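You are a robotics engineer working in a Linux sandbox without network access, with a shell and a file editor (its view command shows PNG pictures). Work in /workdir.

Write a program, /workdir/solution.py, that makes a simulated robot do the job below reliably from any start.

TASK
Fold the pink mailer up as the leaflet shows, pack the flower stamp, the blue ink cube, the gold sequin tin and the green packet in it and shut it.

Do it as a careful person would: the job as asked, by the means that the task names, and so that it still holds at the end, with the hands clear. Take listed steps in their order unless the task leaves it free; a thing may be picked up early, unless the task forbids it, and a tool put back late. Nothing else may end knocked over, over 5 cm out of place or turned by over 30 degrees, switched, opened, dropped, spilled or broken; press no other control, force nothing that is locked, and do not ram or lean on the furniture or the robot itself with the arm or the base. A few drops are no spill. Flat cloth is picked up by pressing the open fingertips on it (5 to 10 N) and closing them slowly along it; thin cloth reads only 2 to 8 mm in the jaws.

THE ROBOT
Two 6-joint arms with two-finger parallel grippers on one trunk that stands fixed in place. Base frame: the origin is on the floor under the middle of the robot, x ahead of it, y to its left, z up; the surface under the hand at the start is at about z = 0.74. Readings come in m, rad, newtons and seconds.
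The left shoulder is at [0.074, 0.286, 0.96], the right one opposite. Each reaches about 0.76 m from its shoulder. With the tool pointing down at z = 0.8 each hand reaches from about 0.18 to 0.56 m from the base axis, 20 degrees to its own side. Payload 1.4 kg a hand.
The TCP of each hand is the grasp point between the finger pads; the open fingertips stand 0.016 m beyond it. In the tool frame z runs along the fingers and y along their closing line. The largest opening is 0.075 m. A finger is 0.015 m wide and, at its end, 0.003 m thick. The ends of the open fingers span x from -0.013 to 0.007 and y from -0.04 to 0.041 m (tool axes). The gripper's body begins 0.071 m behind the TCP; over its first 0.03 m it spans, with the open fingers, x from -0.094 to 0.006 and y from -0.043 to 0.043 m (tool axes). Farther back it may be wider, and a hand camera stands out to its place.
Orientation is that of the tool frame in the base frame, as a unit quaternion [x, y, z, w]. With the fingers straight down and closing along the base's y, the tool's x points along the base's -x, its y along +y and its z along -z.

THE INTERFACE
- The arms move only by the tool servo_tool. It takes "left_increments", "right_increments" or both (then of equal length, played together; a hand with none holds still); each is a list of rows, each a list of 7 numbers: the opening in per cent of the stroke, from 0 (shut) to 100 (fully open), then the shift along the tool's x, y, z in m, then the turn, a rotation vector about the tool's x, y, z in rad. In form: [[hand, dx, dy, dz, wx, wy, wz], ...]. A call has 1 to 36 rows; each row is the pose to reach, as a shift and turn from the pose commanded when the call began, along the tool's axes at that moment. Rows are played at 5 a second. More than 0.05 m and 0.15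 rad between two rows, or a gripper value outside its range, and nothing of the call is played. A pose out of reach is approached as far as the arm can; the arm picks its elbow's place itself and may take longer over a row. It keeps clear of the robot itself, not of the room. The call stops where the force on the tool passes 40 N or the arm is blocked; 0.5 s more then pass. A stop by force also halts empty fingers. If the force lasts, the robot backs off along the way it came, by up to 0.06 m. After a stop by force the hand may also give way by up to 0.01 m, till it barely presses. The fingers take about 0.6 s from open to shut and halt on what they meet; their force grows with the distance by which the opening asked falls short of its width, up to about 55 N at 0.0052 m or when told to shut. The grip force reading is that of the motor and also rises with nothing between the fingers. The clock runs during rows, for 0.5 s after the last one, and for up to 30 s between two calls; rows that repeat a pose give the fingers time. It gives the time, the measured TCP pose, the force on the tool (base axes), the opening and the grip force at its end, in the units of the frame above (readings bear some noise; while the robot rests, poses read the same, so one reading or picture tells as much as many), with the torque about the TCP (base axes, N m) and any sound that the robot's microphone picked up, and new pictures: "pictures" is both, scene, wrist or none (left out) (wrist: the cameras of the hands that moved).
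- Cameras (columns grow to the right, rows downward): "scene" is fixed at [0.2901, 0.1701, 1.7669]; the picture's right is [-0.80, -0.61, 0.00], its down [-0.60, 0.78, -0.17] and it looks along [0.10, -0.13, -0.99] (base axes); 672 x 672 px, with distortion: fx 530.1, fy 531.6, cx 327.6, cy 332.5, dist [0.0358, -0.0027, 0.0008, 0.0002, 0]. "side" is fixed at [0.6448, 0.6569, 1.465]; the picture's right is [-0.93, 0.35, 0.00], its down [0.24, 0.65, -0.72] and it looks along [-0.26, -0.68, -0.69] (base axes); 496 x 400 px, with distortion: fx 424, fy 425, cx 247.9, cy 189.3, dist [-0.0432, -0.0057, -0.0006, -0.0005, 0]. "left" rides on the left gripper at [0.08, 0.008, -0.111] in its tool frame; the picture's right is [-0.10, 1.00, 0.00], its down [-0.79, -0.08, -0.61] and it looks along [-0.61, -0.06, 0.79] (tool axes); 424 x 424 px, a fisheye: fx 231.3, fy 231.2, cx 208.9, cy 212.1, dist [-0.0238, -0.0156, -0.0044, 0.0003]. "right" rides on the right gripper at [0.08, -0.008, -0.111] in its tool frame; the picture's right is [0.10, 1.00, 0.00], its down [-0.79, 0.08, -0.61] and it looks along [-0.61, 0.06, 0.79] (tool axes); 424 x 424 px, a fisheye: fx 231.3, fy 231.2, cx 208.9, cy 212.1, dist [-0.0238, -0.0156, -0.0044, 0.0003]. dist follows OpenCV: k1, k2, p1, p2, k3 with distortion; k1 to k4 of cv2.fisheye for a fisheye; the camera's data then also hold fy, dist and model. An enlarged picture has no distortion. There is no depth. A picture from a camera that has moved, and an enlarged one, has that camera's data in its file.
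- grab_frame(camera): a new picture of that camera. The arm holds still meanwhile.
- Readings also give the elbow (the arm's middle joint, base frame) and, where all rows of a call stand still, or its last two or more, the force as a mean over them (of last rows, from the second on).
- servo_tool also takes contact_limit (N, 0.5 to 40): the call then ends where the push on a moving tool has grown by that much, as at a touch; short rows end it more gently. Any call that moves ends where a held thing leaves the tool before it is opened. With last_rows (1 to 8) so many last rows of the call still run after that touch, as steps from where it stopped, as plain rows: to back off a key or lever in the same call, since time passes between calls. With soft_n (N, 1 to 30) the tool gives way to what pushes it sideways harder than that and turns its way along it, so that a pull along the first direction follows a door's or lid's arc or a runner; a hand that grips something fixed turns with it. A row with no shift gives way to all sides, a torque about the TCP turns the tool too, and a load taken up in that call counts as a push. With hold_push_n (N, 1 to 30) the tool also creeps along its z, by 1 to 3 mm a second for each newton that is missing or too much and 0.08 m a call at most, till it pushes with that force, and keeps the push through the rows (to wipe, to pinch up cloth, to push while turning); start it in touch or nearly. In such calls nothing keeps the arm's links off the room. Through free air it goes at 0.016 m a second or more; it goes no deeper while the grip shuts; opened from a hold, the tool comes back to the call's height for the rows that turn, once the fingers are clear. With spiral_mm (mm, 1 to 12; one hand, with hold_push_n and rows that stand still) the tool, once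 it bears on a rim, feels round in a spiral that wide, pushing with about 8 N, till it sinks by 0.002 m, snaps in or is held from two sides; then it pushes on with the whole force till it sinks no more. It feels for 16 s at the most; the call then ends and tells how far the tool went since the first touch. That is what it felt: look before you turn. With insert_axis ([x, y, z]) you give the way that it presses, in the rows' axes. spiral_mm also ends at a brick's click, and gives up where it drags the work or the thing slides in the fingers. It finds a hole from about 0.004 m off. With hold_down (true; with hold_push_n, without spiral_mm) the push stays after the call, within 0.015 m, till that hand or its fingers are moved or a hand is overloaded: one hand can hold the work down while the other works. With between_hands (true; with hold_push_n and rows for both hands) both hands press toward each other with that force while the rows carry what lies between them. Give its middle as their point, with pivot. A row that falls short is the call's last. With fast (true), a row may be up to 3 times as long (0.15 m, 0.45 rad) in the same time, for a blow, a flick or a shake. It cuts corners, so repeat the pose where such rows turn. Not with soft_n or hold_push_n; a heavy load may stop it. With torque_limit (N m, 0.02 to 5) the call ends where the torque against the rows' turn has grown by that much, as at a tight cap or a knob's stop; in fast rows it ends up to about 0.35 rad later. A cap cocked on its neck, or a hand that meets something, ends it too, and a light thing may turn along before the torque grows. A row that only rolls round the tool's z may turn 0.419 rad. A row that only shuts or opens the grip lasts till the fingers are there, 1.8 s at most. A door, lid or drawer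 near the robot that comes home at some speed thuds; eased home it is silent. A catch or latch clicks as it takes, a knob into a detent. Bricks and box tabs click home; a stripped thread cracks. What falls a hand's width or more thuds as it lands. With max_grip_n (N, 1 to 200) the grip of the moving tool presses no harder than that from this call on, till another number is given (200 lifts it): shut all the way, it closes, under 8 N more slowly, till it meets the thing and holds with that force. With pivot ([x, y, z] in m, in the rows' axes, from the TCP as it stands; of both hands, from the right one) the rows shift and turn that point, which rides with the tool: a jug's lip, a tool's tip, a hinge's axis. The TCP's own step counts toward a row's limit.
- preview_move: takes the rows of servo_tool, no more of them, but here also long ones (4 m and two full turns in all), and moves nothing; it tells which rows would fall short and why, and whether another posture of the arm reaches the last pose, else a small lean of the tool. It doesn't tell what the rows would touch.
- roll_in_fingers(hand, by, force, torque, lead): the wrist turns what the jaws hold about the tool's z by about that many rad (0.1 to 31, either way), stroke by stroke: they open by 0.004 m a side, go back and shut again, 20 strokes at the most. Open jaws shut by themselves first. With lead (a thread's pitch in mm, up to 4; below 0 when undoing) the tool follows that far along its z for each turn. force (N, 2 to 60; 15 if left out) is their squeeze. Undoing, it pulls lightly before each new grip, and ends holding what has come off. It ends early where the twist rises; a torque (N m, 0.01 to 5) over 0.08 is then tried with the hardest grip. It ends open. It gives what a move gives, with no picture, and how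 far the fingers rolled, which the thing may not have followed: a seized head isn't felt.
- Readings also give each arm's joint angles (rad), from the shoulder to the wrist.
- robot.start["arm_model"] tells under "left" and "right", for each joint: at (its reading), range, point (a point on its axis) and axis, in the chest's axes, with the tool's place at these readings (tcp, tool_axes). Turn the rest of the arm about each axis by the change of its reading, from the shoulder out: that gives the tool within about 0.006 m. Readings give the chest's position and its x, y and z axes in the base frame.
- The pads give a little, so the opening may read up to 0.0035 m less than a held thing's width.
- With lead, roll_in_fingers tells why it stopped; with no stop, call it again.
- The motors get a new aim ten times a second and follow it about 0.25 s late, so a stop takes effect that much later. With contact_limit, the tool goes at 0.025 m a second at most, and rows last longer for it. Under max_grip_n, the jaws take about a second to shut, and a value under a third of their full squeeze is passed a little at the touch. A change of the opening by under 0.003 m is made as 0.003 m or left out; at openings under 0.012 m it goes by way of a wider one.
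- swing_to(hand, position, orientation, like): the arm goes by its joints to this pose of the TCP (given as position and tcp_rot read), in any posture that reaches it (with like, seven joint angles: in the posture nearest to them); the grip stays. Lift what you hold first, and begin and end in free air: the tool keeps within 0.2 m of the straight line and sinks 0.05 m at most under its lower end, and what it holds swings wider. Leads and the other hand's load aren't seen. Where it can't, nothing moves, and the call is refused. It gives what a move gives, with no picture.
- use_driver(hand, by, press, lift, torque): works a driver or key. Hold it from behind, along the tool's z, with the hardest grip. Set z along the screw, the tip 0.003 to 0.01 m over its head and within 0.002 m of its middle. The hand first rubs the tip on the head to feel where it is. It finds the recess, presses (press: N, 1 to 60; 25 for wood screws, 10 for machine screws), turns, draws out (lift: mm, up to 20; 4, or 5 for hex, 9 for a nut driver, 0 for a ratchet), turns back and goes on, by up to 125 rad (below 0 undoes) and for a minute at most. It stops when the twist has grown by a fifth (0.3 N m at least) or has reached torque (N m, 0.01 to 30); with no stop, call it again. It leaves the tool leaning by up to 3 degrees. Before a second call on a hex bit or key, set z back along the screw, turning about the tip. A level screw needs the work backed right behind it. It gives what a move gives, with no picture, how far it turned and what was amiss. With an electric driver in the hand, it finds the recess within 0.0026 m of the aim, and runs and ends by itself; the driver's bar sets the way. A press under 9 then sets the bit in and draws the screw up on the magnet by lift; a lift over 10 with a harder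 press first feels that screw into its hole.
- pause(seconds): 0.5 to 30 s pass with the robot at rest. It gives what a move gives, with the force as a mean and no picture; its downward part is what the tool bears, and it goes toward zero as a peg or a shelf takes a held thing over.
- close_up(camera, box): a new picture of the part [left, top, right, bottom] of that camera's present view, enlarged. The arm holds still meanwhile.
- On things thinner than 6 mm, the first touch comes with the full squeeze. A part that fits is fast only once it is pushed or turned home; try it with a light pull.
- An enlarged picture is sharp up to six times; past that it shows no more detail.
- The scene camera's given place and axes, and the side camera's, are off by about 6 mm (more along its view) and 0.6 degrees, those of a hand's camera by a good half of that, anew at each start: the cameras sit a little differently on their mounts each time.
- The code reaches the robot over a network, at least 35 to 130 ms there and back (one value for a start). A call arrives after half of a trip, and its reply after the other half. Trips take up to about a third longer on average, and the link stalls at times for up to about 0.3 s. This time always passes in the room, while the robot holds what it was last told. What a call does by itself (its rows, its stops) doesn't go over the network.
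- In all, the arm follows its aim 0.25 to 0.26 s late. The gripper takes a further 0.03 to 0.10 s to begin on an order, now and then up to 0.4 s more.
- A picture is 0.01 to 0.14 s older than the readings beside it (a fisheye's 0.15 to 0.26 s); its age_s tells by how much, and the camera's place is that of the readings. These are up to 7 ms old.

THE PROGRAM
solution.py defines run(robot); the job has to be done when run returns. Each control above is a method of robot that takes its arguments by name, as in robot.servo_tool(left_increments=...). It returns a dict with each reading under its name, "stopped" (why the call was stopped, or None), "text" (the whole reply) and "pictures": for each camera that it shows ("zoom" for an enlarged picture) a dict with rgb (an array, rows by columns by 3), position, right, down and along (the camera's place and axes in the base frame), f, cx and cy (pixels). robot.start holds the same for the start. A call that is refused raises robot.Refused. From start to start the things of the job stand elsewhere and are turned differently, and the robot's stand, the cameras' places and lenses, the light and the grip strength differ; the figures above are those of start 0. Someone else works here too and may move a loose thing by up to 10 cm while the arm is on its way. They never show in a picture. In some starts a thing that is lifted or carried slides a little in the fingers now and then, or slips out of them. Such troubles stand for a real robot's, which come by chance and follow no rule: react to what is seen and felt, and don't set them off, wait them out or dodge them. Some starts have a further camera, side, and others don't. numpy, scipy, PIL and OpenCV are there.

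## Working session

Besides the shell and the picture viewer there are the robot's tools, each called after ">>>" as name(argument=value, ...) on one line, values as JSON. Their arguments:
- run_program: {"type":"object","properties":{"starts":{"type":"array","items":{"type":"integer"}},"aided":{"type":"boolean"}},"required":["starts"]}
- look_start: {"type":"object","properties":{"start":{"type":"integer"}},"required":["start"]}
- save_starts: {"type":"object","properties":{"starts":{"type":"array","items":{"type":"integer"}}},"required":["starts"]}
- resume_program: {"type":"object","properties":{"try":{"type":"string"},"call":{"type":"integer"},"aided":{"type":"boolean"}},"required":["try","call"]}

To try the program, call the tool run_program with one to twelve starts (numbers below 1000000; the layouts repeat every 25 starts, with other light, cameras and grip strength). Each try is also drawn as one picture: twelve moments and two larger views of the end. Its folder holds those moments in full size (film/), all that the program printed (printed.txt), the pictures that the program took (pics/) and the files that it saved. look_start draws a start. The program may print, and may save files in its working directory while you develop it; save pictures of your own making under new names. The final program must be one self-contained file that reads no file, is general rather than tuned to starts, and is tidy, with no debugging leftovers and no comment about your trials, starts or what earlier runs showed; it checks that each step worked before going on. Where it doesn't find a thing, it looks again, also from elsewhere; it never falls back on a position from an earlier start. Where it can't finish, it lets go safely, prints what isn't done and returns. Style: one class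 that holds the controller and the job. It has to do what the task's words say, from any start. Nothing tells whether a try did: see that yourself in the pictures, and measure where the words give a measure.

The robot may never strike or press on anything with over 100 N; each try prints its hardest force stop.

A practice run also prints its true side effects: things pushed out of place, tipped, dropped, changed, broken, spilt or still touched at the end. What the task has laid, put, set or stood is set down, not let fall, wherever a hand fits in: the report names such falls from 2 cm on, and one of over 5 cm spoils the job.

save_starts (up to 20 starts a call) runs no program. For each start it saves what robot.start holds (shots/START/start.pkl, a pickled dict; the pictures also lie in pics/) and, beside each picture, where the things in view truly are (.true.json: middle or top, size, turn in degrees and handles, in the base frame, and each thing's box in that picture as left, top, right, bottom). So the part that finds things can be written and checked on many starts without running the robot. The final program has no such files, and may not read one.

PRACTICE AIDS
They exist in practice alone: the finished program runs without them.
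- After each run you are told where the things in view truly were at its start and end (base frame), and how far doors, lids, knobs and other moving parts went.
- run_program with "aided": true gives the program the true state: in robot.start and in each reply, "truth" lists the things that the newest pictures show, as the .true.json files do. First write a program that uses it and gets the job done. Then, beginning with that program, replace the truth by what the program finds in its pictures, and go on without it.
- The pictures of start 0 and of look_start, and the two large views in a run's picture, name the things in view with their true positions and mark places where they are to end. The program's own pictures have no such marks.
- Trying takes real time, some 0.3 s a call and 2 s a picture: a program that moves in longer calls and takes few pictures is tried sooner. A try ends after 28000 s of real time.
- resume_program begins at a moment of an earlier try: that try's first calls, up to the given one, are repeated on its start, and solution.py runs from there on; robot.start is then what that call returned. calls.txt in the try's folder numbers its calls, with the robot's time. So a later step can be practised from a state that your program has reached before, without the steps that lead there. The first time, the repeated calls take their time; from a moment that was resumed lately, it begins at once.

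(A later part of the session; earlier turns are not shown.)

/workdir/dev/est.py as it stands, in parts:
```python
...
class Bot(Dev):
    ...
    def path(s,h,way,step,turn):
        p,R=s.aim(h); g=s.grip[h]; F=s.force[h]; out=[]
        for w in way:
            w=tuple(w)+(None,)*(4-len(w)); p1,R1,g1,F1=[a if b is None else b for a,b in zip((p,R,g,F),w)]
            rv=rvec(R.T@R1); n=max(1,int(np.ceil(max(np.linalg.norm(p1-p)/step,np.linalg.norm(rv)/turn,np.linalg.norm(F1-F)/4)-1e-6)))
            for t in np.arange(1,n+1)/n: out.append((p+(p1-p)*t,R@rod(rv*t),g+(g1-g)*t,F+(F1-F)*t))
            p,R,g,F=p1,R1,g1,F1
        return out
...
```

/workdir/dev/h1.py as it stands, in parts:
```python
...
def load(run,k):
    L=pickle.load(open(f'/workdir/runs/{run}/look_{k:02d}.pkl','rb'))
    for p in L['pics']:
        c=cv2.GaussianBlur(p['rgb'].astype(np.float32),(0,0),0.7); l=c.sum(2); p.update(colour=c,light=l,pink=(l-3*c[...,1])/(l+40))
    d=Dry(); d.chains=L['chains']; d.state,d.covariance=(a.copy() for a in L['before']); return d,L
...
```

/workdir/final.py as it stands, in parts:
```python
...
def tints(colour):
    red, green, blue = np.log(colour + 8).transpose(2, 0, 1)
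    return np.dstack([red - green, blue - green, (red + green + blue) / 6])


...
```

```bash
cd /workdir && ls runs/121_start3005 | head -80; ls runs/121_start3005/pics | tail -40; sed -n '/^== 11/,$p' runs/121_start3005/log.txt | cut -c1-200 | head -90
```

```text
calls.txt
film
film.png
log.txt
look_00.pkl
look_01.pkl
look_02.pkl
look_03.pkl
look_04.pkl
look_05.pkl
look_06.pkl
look_07.pkl
look_08.pkl
look_09.pkl
look_10.pkl
look_11.pkl
look_12.pkl
look_13.pkl
look_14.pkl
look_15.pkl
look_16.pkl
look_17.pkl
look_18.pkl
look_19.pkl
look_20.pkl
look_21.pkl
look_22.pkl
look_23.pkl
look_24.pkl
look_25.pkl
look_26.pkl
look_27.pkl
pics
printed.txt
solution.py
state_0.pkl
state_1.pkl
state_10.pkl
state_11.pkl
state_2.pkl
state_3.pkl
state_4.pkl
state_5.pkl
state_6.pkl
state_7.pkl
state_8.pkl
state_9.pkl
471_right.json
471_right.png
472_left.json
472_left.png
482_scene.json
482_scene.png
483_left.json
483_left.png
484_right.json
484_right.png
487_scene.json
487_scene.png
488_left.json
488_left.png
489_right.json
489_right.png
492_scene.json
492_scene.png
493_right.json
493_right.png
494_left.json
494_left.png
498_scene.json
498_scene.png
499_right.json
499_right.png
500_left.json
500_left.png
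504_scene.json
504_scene.png
505_right.json
505_right.png
506_left.json
506_left.png
510_scene.json
510_scene.png
511_right.json
511_right.png
512_left.json
512_left.png
== 11 packing the blue ink cube @328 t=538.3 real=1151
#329 t=539.6 rest l tip=[  1.6 201.4 130. ] err=[-0.1  1.1  0. ] rot=0.3 F=[ 0.2 -0.1  0.4] gap=75.0 G=0 q=[ -2  14 111  55  60 -85]
#329 t=539.6 rest r tip=[ -22.2 -200.   129.7] err=[-0.6 -0.9 -0.3] rot=0.1 F=[0.7 0.3 0.4] gap=72.5 G=0 q=[ 16  24  97  54  60 -76]
  look20 #333 share=0.82 box=[405.3  64.2   7.9]  lid=-24
     all front=91 back=90 lid=-24 LFE=90 LBE=90 LO=91 LT=90 LI=90 RFE=90 RBE=90 RO=90 RT=90 RI=90 6.2s
#334 t=542.9 rest l tip=[  0.  200.5 130.3] err=[-0.   0.3  0.4] rot=0.4 F=[-1.7 -0.2 -0. ] gap=75.0 G=0 q=[ -2  15 110  55  60 -86]
#334 t=542.9 rest r tip=[ -20.7 -200.7  128.5] err=[-0.6 -1.4 -1.4] rot=0.1 F=[-2.2 -0.4  0.4] gap=72.5 G=0 q=[ 16  25  96  54  60 -75]
   see blue ink cube #336 scene none (1) None
   see blue ink cube #336 scene none (18) None
   see blue ink cube #337 right none (1) None
   see blue ink cube #337 right none (18) None
   see blue ink cube #338 left none (1) None
   see blue ink cube #338 left none (18) None
#339 t=548.6 rest l tip=[  0.  200.5 130.3] err=[-0.   0.3  0.4] rot=0.4 F=[ 0.3 -0.2 -0. ] gap=75.0 G=0 q=[ -2  15 110  55  60 -86]
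#339 t=548.6 rest r tip=[ -20.  -200.6  129.1] err=[ 0.1 -1.3 -0.9] rot=0.3 F=[-0.6 -0.2  0.1] gap=72.5 G=0 q=[ 16  25  96  54  60 -75]
#340 t=552.1 find l tip=[-57.4 346.3 239.4] err=[ 0.8 -0.8 -0.6] rot=0.2 F=[-0.2 -0.4 -0.3] gap=75.0 G=0 q=[-18   9  91  82  90 -17]
#340 t=552.1 find r tip=[-178.3 -373.   238.6] err=[-0.1  0.3 -1.4] rot=0.4 F=[-0.3  0.5  0.7] gap=72.5 G=0 q=[ -7   1 100  81  90  -5]
   see blue ink cube #342 scene 0.89 [ 498. -257.  749.] 80 h=17  0.3s
#343 t=557.2 rest l tip=[ -0.4 200.6 130.3] err=[-0.5  0.3  0.3] rot=0.3 F=[-0.5  0.7  0.6] gap=75.0 G=0 q=[ -2  15 110  56  60 -86]
#343 t=557.2 rest r tip=[ -20.6 -200.1  128.3] err=[-0.6 -0.9 -1.7] rot=0.4 F=[-1.9  0.4 -0.3] gap=72.5 G=0 q=[ 16  26  96  54  60 -75]
#344 t=561.9 approach r tip=[  47.1 -330.8  115. ] err=[-0.6  0.1 -0.3] rot=0.3 F=[-0.5  0.3 -0.4] gap=55.6 G=0 q=[  8  19 115  10 102  16]
   see blue ink cube #346 right 0.91 [ 499. -254.  749.] 85 h=17  0.3s
#347 t=566.3 approach r tip=[  48.8 -327.3   14.6] err=[ 0.   0.6 -0.8] rot=0.4 F=[-0.1  0.2  1.1] gap=55.6 G=0 q=[  8  34 122 -11 102  16]
#348 t=569.6 carry r tip=[  48.2 -327.7   13.9] err=[-0.6  0.3 -1.5] rot=0.4 F=[ 0.5  0.8 -0.1] gap=35.7 G=16 q=[  8  34 122 -11 102  16]
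#349 t=570.6 carry r tip=[  48.4 -328.6   43.3] err=[-0.5 -0.7 -2. ] rot=0.3 F=[-0.4  0.1 -1.1] gap=35.7 G=16 q=[  8  29 121  -5 102  16]
#350 t=573.0 put_in r tip=[ -24.2 -220.1   45.1] err=[ 0.8 -0.1 -0.2] rot=0.2 F=[-0.8 -0.3  0.6] gap=35.7 G=15 q=[ 24  19 137 -12 100  15]
  look21 #354 share=0.80 box=[404.6  63.9   8. ]  
     all front=91 back=91 lid=-25 LFE=90 LBE=90 LO=90 LT=90 LI=90 RFE=90 RBE=90 RO=90 RT=90 RI=90 5.5s
   STOP 355 stopped in row 9 (right hand): the held thing left the tool; the commanded pose is now the measured one
#356 t=579.5 put_in r tip=[ 26.7 -34.4  98.3] err=[ 0.7 -0.4  1. ] rot=0.3 F=[-1.7 -2.   0.4] gap=0.0 G=0 q=[ 46  36  93  21 113  34]
#357 t=580.6 rise r tip=[ 26.1 -34.2  99.4] err=[ 0.1 -0.2 -0.6] rot=0.2 F=[ 2.4  1.  -0.6] gap=0.0 G=0 q=[ 46  35  93  21 113  34]
#358 t=583.6 leave_goods r tip=[  -9.8 -251.   130.4] err=[ 0.2 -1.   0.4] rot=0.3 F=[ 0.4  0.4 -0.3] gap=0.0 G=0 q=[ 18   6 127   9  97  10]
Traceback (most recent call last):
  File "solution.py", line 1815, in attempt
    step(*arguments)
    ~~~~^^^^^^^^^^^^
  File "solution.py", line 1640, in pack
    self.carry(name, self.put_in)
    ~~~~~~~~~~^^^^^^^^^^^^^^^^^^^
  File "solution.py", line 1580, in carry
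    deliver(name, grip)
    ~~~~~~~^^^^^^^^^^^^
  File "solution.py", line 1628, in put_in
    self.check_hold(grip)
    ~~~~~~~~~~~~~~~^^^^^^
  File "solution.py", line 1556, in check_hold
    raise RuntimeError(f"the {grip.hand} hand does not hold the good")
RuntimeError: the right hand does not hold the good

#359 t=585.0 release l tip=[  0.4 201.  130.2] err=[-0.5  0.3  0.3] rot=0.3 F=[0.1 0.7 0.4] gap=75.0 G=0 q=[ -2  15 110  56  60 -86]
#360 t=586.2 withdraw l tip=[  0.6 225.1 172.5] err=[-1.6 -0.5 -0.8] rot=0.4 F=[ 0.1 -0.  -1.4] gap=75.0 G=0 q=[ -6  13 102  68  60 -90]
#361 t=587.3 rise l tip=[  0.6 225.1 172.5] err=[-1.6 -0.5 -0.8] rot=0.4 F=[-0.  -0.3 -1.2] gap=75.0 G=0 q=[ -6  13 102  68  60 -90]
#362 t=588.3 rest l tip=[  0.5 200.  130.7] err=[-0.  -0.3  0.7] rot=0.1 F=[-0.2  0.3  1.3] gap=75.0 G=0 q=[ -2  15 110  56  60 -86]
#363 t=590.1 release r tip=[ -10.  -249.3  130.4] err=[0.  0.7 0.4] rot=0.3 F=[ 0.3 -0.6 -0.8] gap=31.9 G=0 q=[ 19   6 127   9  97  10]
#364 t=591.5 withdraw r tip=[ -42.3 -249.3  168.3] err=[-0.1  0.7  0. ] rot=0.2 F=[ 0.7  0.5 -0.1] gap=31.9 G=0 q=[ 20  -5 129  19  98  11]
#365 t=592.5 rise r tip=[ -42.6 -249.3  167.9] err=[-0.4  0.7 -0.4] rot=0.2 F=[ 0.7 -1.  -0.2] gap=31.9 G=0 q=[ 20  -5 129  19  98  11]
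#366 t=595.5 rest r tip=[ -21.2 -199.5  129.9] err=[-0.7 -0.3 -0.1] rot=0.3 F=[-1.4 -0.4  0.6] gap=75.0 G=0 q=[ 16  25  96  54  60 -75]
  look22 #371 share=0.81 box=[404.1  64.2   7.9]  
     all front=91 back=90 lid=-24 LFE=90 LBE=90 LO=91 LT=90 LI=90 RFE=90 RBE=90 RO=90 RT=90 RI=90 5.1s
#372 t=599.3 rest l tip=[  0.4 199.8 130.7] err=[ 0.3 -0.5  0.7] rot=0.1 F=[0.7 0.9 0.6] gap=75.0 G=0 q=[ -2  15 110  56  60 -86]
#372 t=599.3 rest r tip=[ -20.3 -199.5  130.7] err=[-0.2 -0.3  0.7] rot=0.1 F=[-1.5 -0.8  0.3] gap=75.0 G=0 q=[ 16  25  96  54  60 -75]
  look23 #376 share=0.82 box=[403.6  64.3   7.9]  lid=-24
     all front=91 back=90 lid=-24 LFE=90 LBE=90 LO=91 LT=90 LI=90 RFE=90 RBE=90 RO=90 RT=90 RI=90 4.7s
#377 t=602.7 rest l tip=[ -0.5 200.4 130.8] err=[-0.7  0.2  0.8] rot=0.2 F=[ 1.  -0.1  0.3] gap=75.0 G=0 q=[ -2  15 110  56  60 -86]
#377 t=602.7 rest r tip=[ -20.2 -199.7  130.7] err=[-0.  -0.5  0.7] rot=0.1 F=[-1.5  0.2  0.2] gap=75.0 G=0 q=[ 16  25  96  54  60 -75]
   see blue ink cube #379 scene none (1) None
   see blue ink cube #379 scene none (18) None
   see blue ink cube #380 right none (1) None
   see blue ink cube #380 right none (18) None
   see blue ink cube #381 left none (1) None
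   see blue ink cube #381 left none (18) None
#382 t=608.5 rest l tip=[ -1.2 200.5 130.3] err=[-1.4  0.3  0.3] rot=0.3 F=[0.5 0.5 0.3] gap=75.0 G=0 q=[ -2  15 110  56  60 -86]
#382 t=608.5 rest r tip=[ -20.2 -199.7  130.7] err=[-0.  -0.5  0.7] rot=0.1 F=[-1.6 -0.5 -0.7] gap=75.0 G=0 q=[ 16  25  96  54  60 -75]
#383 t=612.0 find l tip=[-56.7 345.8 240.6] err=[-0.3 -1.   0.6] rot=0.2 F=[-0.4 -0.2 -1. ] gap=75.0 G=0 q=[-18   9  91  82  90 -17]
#383 t=612.0 find r tip=[-176.4 -373.4  239.6] err=[ 0.4  0.1 -0.4] rot=0.3 F=[-0.4  0.5 -0.9] gap=75.0 G=0 q=[ -7   1 100  81  90  -5]
   see blue ink cube #385 scene none (1) None
   see blue ink cube #385 scene none (18) None
   see blue ink cube #386 right none (1) None
   see blue ink cube #386 right none (18) None
   see blue ink cube #387 left none (1) None
   see blue ink cube #387 left none (18) None
#388 t=619.9 rest l tip=[ -0.2 201.3 130. ] err=[-0.4  1.  -0. ] rot=0.6 F=[-0.6  0.4  0. ] gap=75.0 G=0 q=[ -2  15 110  55  60 -85]
#388 t=619.9 rest r tip=[ -20.9 -200.9  130.1] err=[-0.7 -1.7  0.1] rot=0.4 F=[-2.4 -0.1 -0.1] gap=75.0 G=0 q=[ 16  25  96  54  60 -75]
#389 t=623.2 find l tip=[100.8 324.7 200.6] err=[-1.3 -0.   0.6] rot=0.1 F=[-1.3  0.5 -1.2] gap=75.0 G=0 q=[-13  29  72  65  87 -12]
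#389 t=623.2 find r tip=[   8.1 -419.3  200.2] err=[-0.5  0.2  0.2] rot=0.2 F=[-1.7  0.6 -0.2] gap=75.0 G=0 q=[-8 29 73 65 89 -5]
   see blue ink cube #391 scene none (1) None
   see blue ink cube #391 scene none (18) None
   see blue ink cube #392 right none (1) None
   see blue ink cube #392 right none (18) None
   see blue ink cube #393 left none (1) None
```

```bash
cd /workdir && python3 - <<'E'
import cv2,numpy as np
ims=[]
for n in ['492_scene','493_right','498_scene','499_right','504_scene','505_right','511_right']:
    im=cv2.imread(f'runs/121_start3005/pics/{n}.png'); print(n,im.shape)
    ims.append(cv2.resize(im,(672,672)))
ims.append(np.zeros_like(ims[0]))
cv2.imwrite('v/a.png',cv2.resize(np.vstack([np.hstack(ims[:4]),np.hstack(ims[4:])]),None,fx=0.75,fy=0.75))
E
grep -n "stopped in row\|left the tool" runs/*/log.txt | wc -l;  grep -l "left the tool" runs/*/log.txt
```

```text
492_scene (672, 672, 3)
493_right (424, 424, 3)
498_scene (672, 672, 3)
499_right (424, 424, 3)
504_scene (672, 672, 3)
505_right (424, 424, 3)
511_right (424, 424, 3)
59
runs/093_start21/log.txt
runs/096_start21/log.txt
runs/099_start21/log.txt
runs/100_start2/log.txt
runs/101_start0/log.txt
runs/101_start13/log.txt
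runs/101_start9/log.txt
runs/102_start15/log.txt
runs/102_start16/log.txt
runs/102_start18/log.txt
runs/102_start21/log.txt
runs/102_start22/log.txt
runs/102_start23/log.txt
runs/113_start1001/log.txt
runs/113_start1002/log.txt
runs/113_start1003/log.txt
runs/113_start1005/log.txt
runs/113_start1006/log.txt
runs/113_start1009/log.txt
runs/113_start1010/log.txt
runs/118_start2007/log.txt
runs/118_start2011/log.txt
runs/118_start2013/log.txt
runs/118_start2015/log.txt
runs/118_start2020/log.txt
runs/121_start3001/log.txt
runs/121_start3003/log.txt
runs/121_start3005/log.txt
runs/121_start3006/log.txt
runs/121_start3009/log.txt
runs/121_start3018/log.txt
runs/121_start3024/log.txt
```

View /workdir/v/a.png

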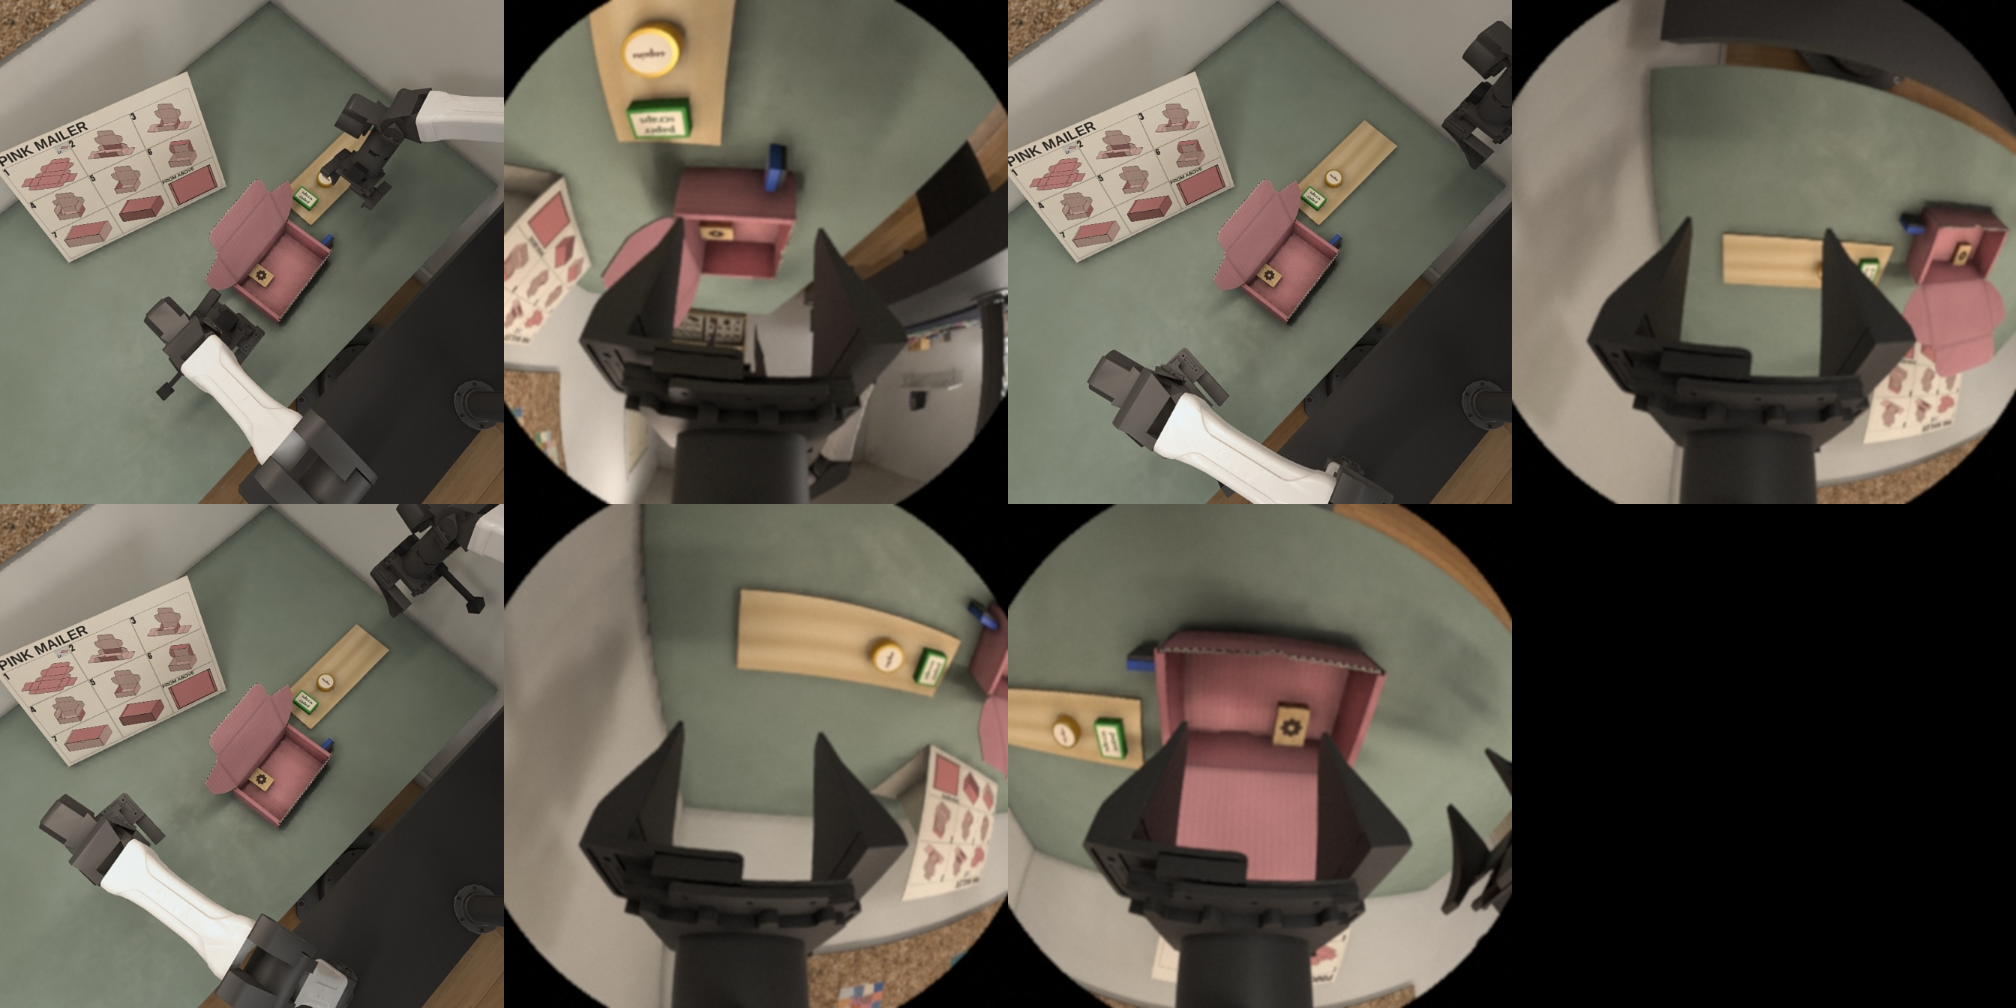

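```bash
cd /workdir && for f in $(grep -l "does not hold the good" runs/*/log.txt); do echo "--- $f"; grep -A200 "does not hold the good" $f | grep -E "see .* [01]\.[0-9][0-9] |cannot be seen|^==" | head -3 | cut -c1-170; done
```

```text
--- runs/093_start21/log.txt
--- runs/100_start2/log.txt
   see green packet #386 scene 0.88 [ 518. -122.  749.] 115 d=[-9.  7.] dyaw=-2 foot=0.749 tilt=0 age=0 0.3s
   see green packet #388 right 0.84 [ 521. -123.  749.] 120 d=[-6.  6.] dyaw=3 foot=0.749 tilt=0 age=0 0.3s
   see green packet #406 scene 0.91 [396.8  13.4 743. ] 100 d=[-8.2  4.4] dyaw=-1 foot=0.743 tilt=0 age=0 0.3s
--- runs/100_start5/log.txt
   see flower stamp #277 scene 0.81 [ 510. -332.  749.] 20 d=[6. 4.] dyaw=0 foot=0.749 tilt=0 age=0 0.3s
   see flower stamp #279 right 0.73 [ 506. -337.  749.] 115 d=[ 2. -1.] dyaw=5 foot=0.749 tilt=0 age=0 0.3s
   see flower stamp #293 scene 0.56 [ 512. -334.  749.] 30 d=[6. 4.] dyaw=5 foot=0.749 tilt=0 age=0 0.3s
--- runs/101_start13/log.txt
   see blue ink cube #318 scene 0.86 [403. -79. 740.] 15 d=[-3.  2.] dyaw=2 foot=0.74 tilt=0 age=0 1.2s
   see blue ink cube #321 right 0.67 [403. -79. 740.] 15 d=[-3.  2.] dyaw=2 foot=0.74 tilt=0 age=0 0.3s
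   see blue ink cube #341 scene 0.62 [442.6  35.4 743. ] 5 d=[-2.4  2.4] dyaw=-2 foot=0.743 tilt=0 age=0 0.3s
--- runs/101_start7/log.txt
    raise RuntimeError(f"the {' and the '.join(names)} cannot be seen")
RuntimeError: the green packet cannot be seen
    raise RuntimeError(f"the {' and the '.join(names)} cannot be seen")
--- runs/101_start9/log.txt
   see blue ink cube #305 scene 0.89 [ 426. -298.  749.] 20 d=[-8.  2.] dyaw=2 foot=0.749 tilt=0 age=0 0.8s
   see blue ink cube #308 right 0.86 [ 422. -299.  749.] 20 d=[-12.   1.] dyaw=2 foot=0.749 tilt=0 age=0 0.5s
   see blue ink cube #328 scene 0.59 [456.5  43.8 743. ] 5 d=[-9.5 -0.2] dyaw=-1 foot=0.743 tilt=0 age=0 0.6s
--- runs/102_start16/log.txt
   see flower stamp #87 scene 0.50 [ 526. -149.  749.] 170 h=17 d=[-14.  -1.] dyaw=9 foot=0.749 tilt=0 age=0 0.3s
   see gold sequin tin #87 scene 0.86 [599. -28. 749.] 0 h=17 d=[-12.  -5.] dyaw=35 foot=0.749 tilt=0 age=0 0.3s
   see green packet #87 scene 0.91 [621.  45. 749.] 160 h=17 d=[-13.  -6.] dyaw=1 foot=0.749 tilt=0 age=0 0.3s
--- runs/102_start22/log.txt
   see flower stamp #288 scene 0.59 [ 433. -398.  749.] 175 h=17 d=[3. 3.] dyaw=-1 foot=0.749 tilt=0 age=0 0.4s
   see flower stamp #291 right 0.72 [ 429. -401.  749.] 175 h=17 d=[-1.  0.] dyaw=-1 foot=0.749 tilt=0 age=0 0.3s
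   see flower stamp #309 scene 0.75 [433.6 104.4 743. ] 5 h=17 d=[ 2.6 -0.6] dyaw=-3 foot=0.743 tilt=0 age=0 0.8s
--- runs/102_start7/log.txt
   see blue ink cube #348 scene 0.90 [ 463. -432.  749.] 80 h=17 d=[5. 8.] dyaw=0 foot=0.749 tilt=0 age=0 0.3s
   see blue ink cube #351 right 0.87 [ 462. -434.  749.] 85 h=17 d=[4. 6.] dyaw=5 foot=0.749 tilt=0 age=0 0.4s
   see blue ink cube #369 scene 0.71 [453.5  37.3 743. ] 5 h=17 d=[2.5 4.3] dyaw=-2 foot=0.743 tilt=0 age=0 0.9s
--- runs/113_start1003/log.txt
   see flower stamp #324 scene 0.81 [ 356. -169.  749.] 85 h=17  0.3s
   see flower stamp #327 right 0.79 [ 355. -174.  749.] 85 h=17  0.3s
   see flower stamp #345 scene 0.64 [438.  100.7 743. ] 95 h=17  0.3s
--- runs/113_start1005/log.txt
   see flower stamp #308 scene 0.80 [ 503. -331.  749.] 0 h=17  0.3s
   see flower stamp #311 right 0.76 [ 500. -335.  749.] 175 h=17  0.4s
   see flower stamp #329 scene 0.80 [431.7  98.8 743. ] 5 h=17  0.3s
--- runs/113_start1006/log.txt
   see flower stamp #311 scene 0.73 [427. 105. 743.] 95 h=17  1.2s
   see flower stamp #314 left 0.68 [427. 104. 743.] 100 h=17  0.3s
   see flower stamp #332 scene 0.66 [431.9 110.4 743. ] 95 h=17  0.3s
--- runs/113_start1018/log.txt
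   see green packet #394 scene 0.89 [ 618. -306.  749.] 40 h=17  0.3s
   see green packet #418 scene 0.89 [ 618. -306.  749.] 40 h=17  0.3s
   see green packet #421 right 0.63 [ 582. -313.  749.] 45 h=17  0.3s
--- runs/118_start2007/log.txt
   see gold sequin tin #395 scene 0.87 [ 477. -367.  749.] 0 h=17  0.3s
   see gold sequin tin #399 right 0.82 [ 481. -371.  749.] 10 h=17  0.3s
   see gold sequin tin #419 scene 0.82 [377.8  92.8 743. ] 0 h=17  0.4s
--- runs/118_start2011/log.txt
   see blue ink cube #390 scene 0.88 [642. -37. 749.] 50 h=17  0.3s
   see blue ink cube #394 right 0.91 [649. -33. 749.] 50 h=17  0.3s
   see blue ink cube #414 scene 0.67 [441.4  30.4 743. ] 5 h=17  0.3s
--- runs/118_start2020/log.txt
   see flower stamp #342 scene 0.71 [ 416. -322.  749.] 40 h=17  0.3s
   see flower stamp #346 right 0.76 [ 412. -327.  749.] 40 h=17  0.3s
   see flower stamp #366 scene 0.73 [431.7 100.8 743. ] 10 h=17  0.3s
--- runs/121_start3001/log.txt
   see green packet #431 scene 0.80 [ 347. -202.  740.] 35 h=17  0.4s
   see green packet #435 right 0.82 [ 346. -200.  740.] 30 h=17  0.3s
   see green packet #455 scene 0.87 [387.7  31.3 743. ] 10 h=17  0.3s
--- runs/121_start3005/log.txt
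    raise RuntimeError(f"the {name} cannot be seen")
RuntimeError: the blue ink cube cannot be seen
    raise RuntimeError(f"the {name} cannot be seen")
--- runs/121_start3009/log.txt
   see blue ink cube #384 left 0.80 [457.  45. 743.] 10 h=17  0.6s
   see blue ink cube #387 scene 0.61 [457.  41. 743.] 5 h=17  0.3s
== 12 packing the gold sequin tin @387 t=600.9 real=1125
--- runs/121_start3024/log.txt
   see green packet #441 scene 0.75 [ 413. -180.  740.] 95 h=17  1.1s
   see green packet #445 right 0.79 [ 414. -179.  740.] 95 h=17  0.3s
   see green packet #451 scene 0.76 [ 413. -180.  740.] 95 h=17  0.4s
```

```bash
cd /workdir && python3 - <<'E'
import json
t=json.load(open('shots/5/pics/000_scene.true.json')) if __import__('os').path.exists('shots/5/pics/000_scene.true.json') else None
import glob
f=glob.glob('shots/5/**/*.true.json',recursive=True); print(f)
t=json.load(open([x for x in f if 'scene' in x][0]))
for o in (t if isinstance(t,list) else t.get('things',t)):
    if 'mailer' not in o['name']: print(o)
E
```

```text
['shots/5/pics/000_side.true.json', 'shots/5/pics/000_scene.true.json', 'shots/5/pics/000_right.true.json', 'shots/5/pics/000_left.true.json']
{'name': 'flower stamp', 'centre': [0.503, -0.335, 0.757], 'size': [0.05, 0.036, 0.017], 'yaw': 8.0, 'tilt': 0, 'foot_top_z': [0.749, 0.766], 'box': [120, 150, 159, 186]}
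{'name': 'blue ink cube', 'centre': [0.502, -0.262, 0.757], 'size': [0.036, 0.036, 0.017], 'yaw': -6.0, 'tilt': 0, 'foot_top_z': [0.749, 0.766], 'box': [146, 190, 175, 221]}
{'name': 'gold sequin tin', 'centre': [0.5, -0.188, 0.757], 'size': [0.046, 0.046, 0.017], 'yaw': 2.0, 'tilt': 0, 'foot_top_z': [0.749, 0.766], 'box': [167, 229, 197, 259]}
{'name': 'green packet', 'centre': [0.498, -0.115, 0.757], 'size': [0.054, 0.036, 0.016], 'yaw': 6.0, 'tilt': 0, 'foot_top_z': [0.749, 0.765], 'box': [183, 264, 225, 302]}
{'name': 'swap goods board', 'centre': [0.501, -0.225, 0.744], 'size': [0.11, 0.3, 0.009], 'yaw': 2.0, 'tilt': 0, 'foot_top_z': [0.74, 0.749], 'box': [100, 136, 247, 323]}
```

```bash
cd /workdir && grep -E "see .* right [01]" runs/118_start2012/log.txt runs/118_start2014/log.txt runs/118_start2017/log.txt | cut -c1-140; ls runs/118_start2012/pics | grep right | grep png | tail -30 | tr '\n' ' '
```

```text
runs/118_start2012/log.txt:   see flower stamp #302 right 0.78 [ 387. -293.  749.] 85 h=17  0.7s
runs/118_start2012/log.txt:   see blue ink cube #340 right 0.88 [ 462. -305.  749.] 75 h=17  0.3s
runs/118_start2012/log.txt:   see gold sequin tin #378 right 0.80 [ 542. -322.  749.] 5 h=17  0.5s
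runs/118_start2012/log.txt:   see green packet #416 right 0.80 [ 616. -336.  749.] 85 h=17  0.5s
runs/118_start2014/log.txt:   see flower stamp #301 right 0.71 [ 563. -268.  749.] 85 h=17  0.3s
runs/118_start2014/log.txt:   see blue ink cube #333 right 0.84 [ 490. -250.  749.] 70 h=17  0.3s
runs/118_start2014/log.txt:   see gold sequin tin #371 right 0.77 [ 423. -235.  749.] 5 h=17  0.3s
runs/118_start2014/log.txt:   see green packet #400 right 0.77 [ 350. -218.  749.] 80 h=17  0.3s
runs/118_start2014/log.txt:   see green packet #404 right 0.81 [ 348. -219.  749.] 80 h=17  0.5s
runs/118_start2017/log.txt:   see flower stamp #300 right 0.75 [ 644. -294.  749.] 90 h=17  0.3s
runs/118_start2017/log.txt:   see blue ink cube #332 right 0.90 [ 567. -285.  749.] 80 h=17  0.3s
runs/118_start2017/log.txt:   see gold sequin tin #370 right 0.78 [ 496. -282.  749.] 10 h=17  0.3s
runs/118_start2017/log.txt:   see green packet #408 right 0.82 [ 420. -277.  749.] 90 h=17  0.5s
184_right.png 191_right.png 209_right.png 216_right.png 258_right.png 265_right.png 301_right.png 306_right.png 318_right.png 323_right.png 330_right.png 338_right.png 355_right.png 359_right.png 368_right.png 376_right.png 393_right.png 397_right.png 406_right.png 414_right.png 431_right.png 435_right.png 444_right.png 452_right.png 469_right.png 491_right.png 506_right.png 515_right.png 525_right.png 550_right.png 
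```

```bash
cd /workdir && python3 - <<'E'
import cv2,numpy as np
ims=[]
for r,n in [('118_start2012','301_right'),('118_start2012','376_right'),('118_start2012','338_right'),('118_start2012','414_right'),('118_start2012','306_right'),('118_start2012','265_right')]:
    im=cv2.imread(f'runs/{r}/pics/{n}.png')
    ims.append(cv2.resize(im[20:300,70:350],None,fx=2.3,fy=2.3,interpolation=cv2.INTER_CUBIC))
cv2.imwrite('v/a.png',np.vstack([np.hstack(ims[:3]),np.hstack(ims[3:])]))
E
```

```text
(no output)
```

View /workdir/v/a.png

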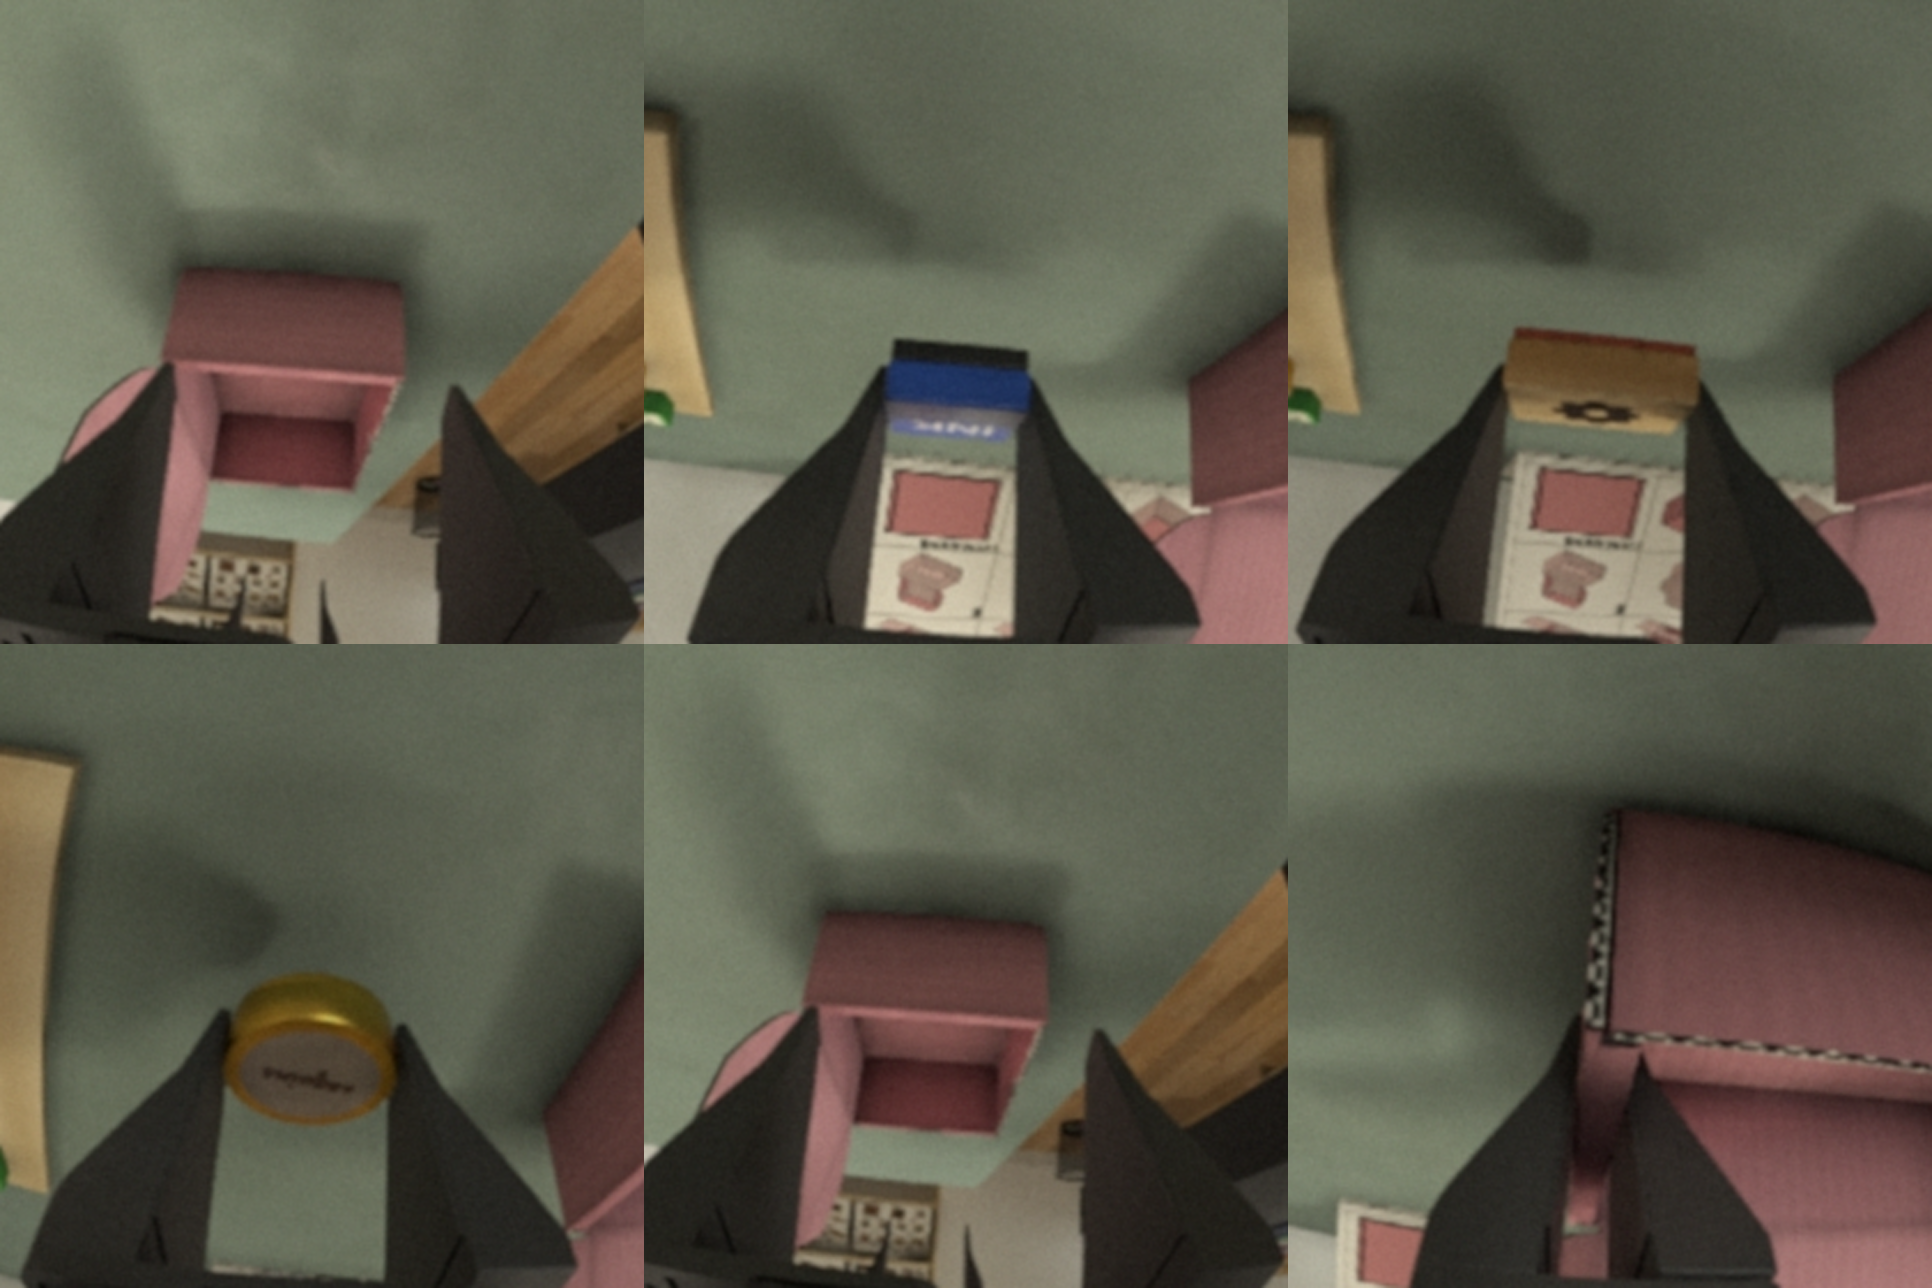

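```bash
cd /workdir && cat runs/121_start3005/pics/493_right.json | head -30; python3 - <<'E'
import cv2,numpy as np,sys
sys.path.insert(0,'dev'); from relook import F
for n,pts in [('376_right',[(200,173),(210,173),(205,187)]),('338_right',[(205,167),(215,168),(205,178)])]:
    im=cv2.imread(f'runs/118_start2012/pics/{n}.png')[...,::-1].astype(np.float32)
    t=F.tints(im)
    np.set_printoptions(precision=2,suppress=True)
    for p in pts: print(n,p,im[p[1],p[0]],t[p[1]-1:p[1]+1,p[0]-3:p[0]+3].mean((0,1)))
    print('table',t[100:130,180:230].mean((0,1)))
im=cv2.imread('runs/121_start3005/pics/493_right.png')[...,::-1].astype(np.float32); t=F.tints(im)
for y in (125,135,145,155): print(y,[tuple(np.round(t[y,x],2).tolist()) for x in range(220,244,3)])
E
```

```text
{"position": [0.4309, -0.2747, 0.9393], "right": [-0.991, -0.1334, 0.0081], "down": [-0.043, 0.3759, 0.9257], "along": [-0.1265, 0.917, -0.3782], "f": 231.3, "cx": 208.9, "cy": 212.1, "fy": 231.2, "dist": [-0.0238, -0.0156, -0.0044, 0.0003], "model": "fisheye", "age_s": 0.247}376_right (200, 173) [26. 26. 24.] [ 0.01 -0.05  1.75]
376_right (210, 173) [28. 28. 24.] [-0.02 -0.11  1.77]
376_right (205, 187) [31. 52. 97.] [-0.45  0.56  2.06]
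table [-0.05 -0.17  2.27]
338_right (205, 167) [74. 37. 24.] [ 0.48 -0.27  2.02]
338_right (215, 168) [75. 40. 27.] [ 0.46 -0.29  2.01]
338_right (205, 178) [87. 63. 33.] [ 0.29 -0.53  2.1 ]
table [-0.04 -0.17  2.14]
125 [(0.0, -0.15000000596046448, 2.25), (-0.05999999865889549, 0.03999999910593033, 2.0899999141693115), (-0.36000001430511475, 0.4399999976158142, 1.7999999523162842), (-0.3199999928474426, 0.49000000953674316, 1.7799999713897705), (-0.14000000059604645, 0.28999999165534973, 1.7200000286102295), (-0.03999999910593033, -0.14000000059604645, 1.5399999618530273), (0.0, -0.17000000178813934, 2.049999952316284), (-0.009999999776482582, -0.1599999964237213, 2.1700000762939453)]
135 [(-0.03999999910593033, -0.05999999865889549, 2.180000066757202), (-0.11999999731779099, 0.1899999976158142, 2.0799999237060547), (-0.3100000023841858, 0.46000000834465027, 1.9299999475479126), (-0.28999999165534973, 0.47999998927116394, 1.9199999570846558), (-0.23999999463558197, 0.3499999940395355, 1.840000033378601), (-0.03999999910593033, -0.1599999964237213, 1.6100000143051147), (0.0, -0.15000000596046448, 2.059999942779541), (0.0, -0.15000000596046448, 2.1500000953674316)]
145 [(0.1599999964237213, 0.20999999344348907, 2.140000104904175), (-0.11999999731779099, 0.4099999964237213, 2.3399999141693115), (-0.15000000596046448, 0.4300000071525574, 2.4000000953674316), (-0.17000000178813934, 0.4399999976158142, 2.390000104904175), (-0.07999999821186066, 0.36000001430511475, 2.2200000286102295), (0.07000000029802322, -0.009999999776482582, 2.190000057220459), (0.23000000417232513, -0.07000000029802322, 1.899999976158142), (0.25999999046325684, -0.15000000596046448, 1.8200000524520874)]
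155 [(-0.019999999552965164, 0.47999998927116394, 2.180000066757202), (-0.25, 0.5299999713897705, 2.25), (-0.2199999988079071, 0.5299999713897705, 2.25), (-0.11999999731779099, 0.44999998807907104, 2.0999999046325684), (0.11999999731779099, 0.0, 2.0199999809265137), (0.3199999928474426, -0.05000000074505806, 1.8899999856948853), (0.3499999940395355, -0.09000000357627869, 1.9600000381469727), (0.4099999964237213, -0.03999999910593033, 1.9700000286102295)]
```

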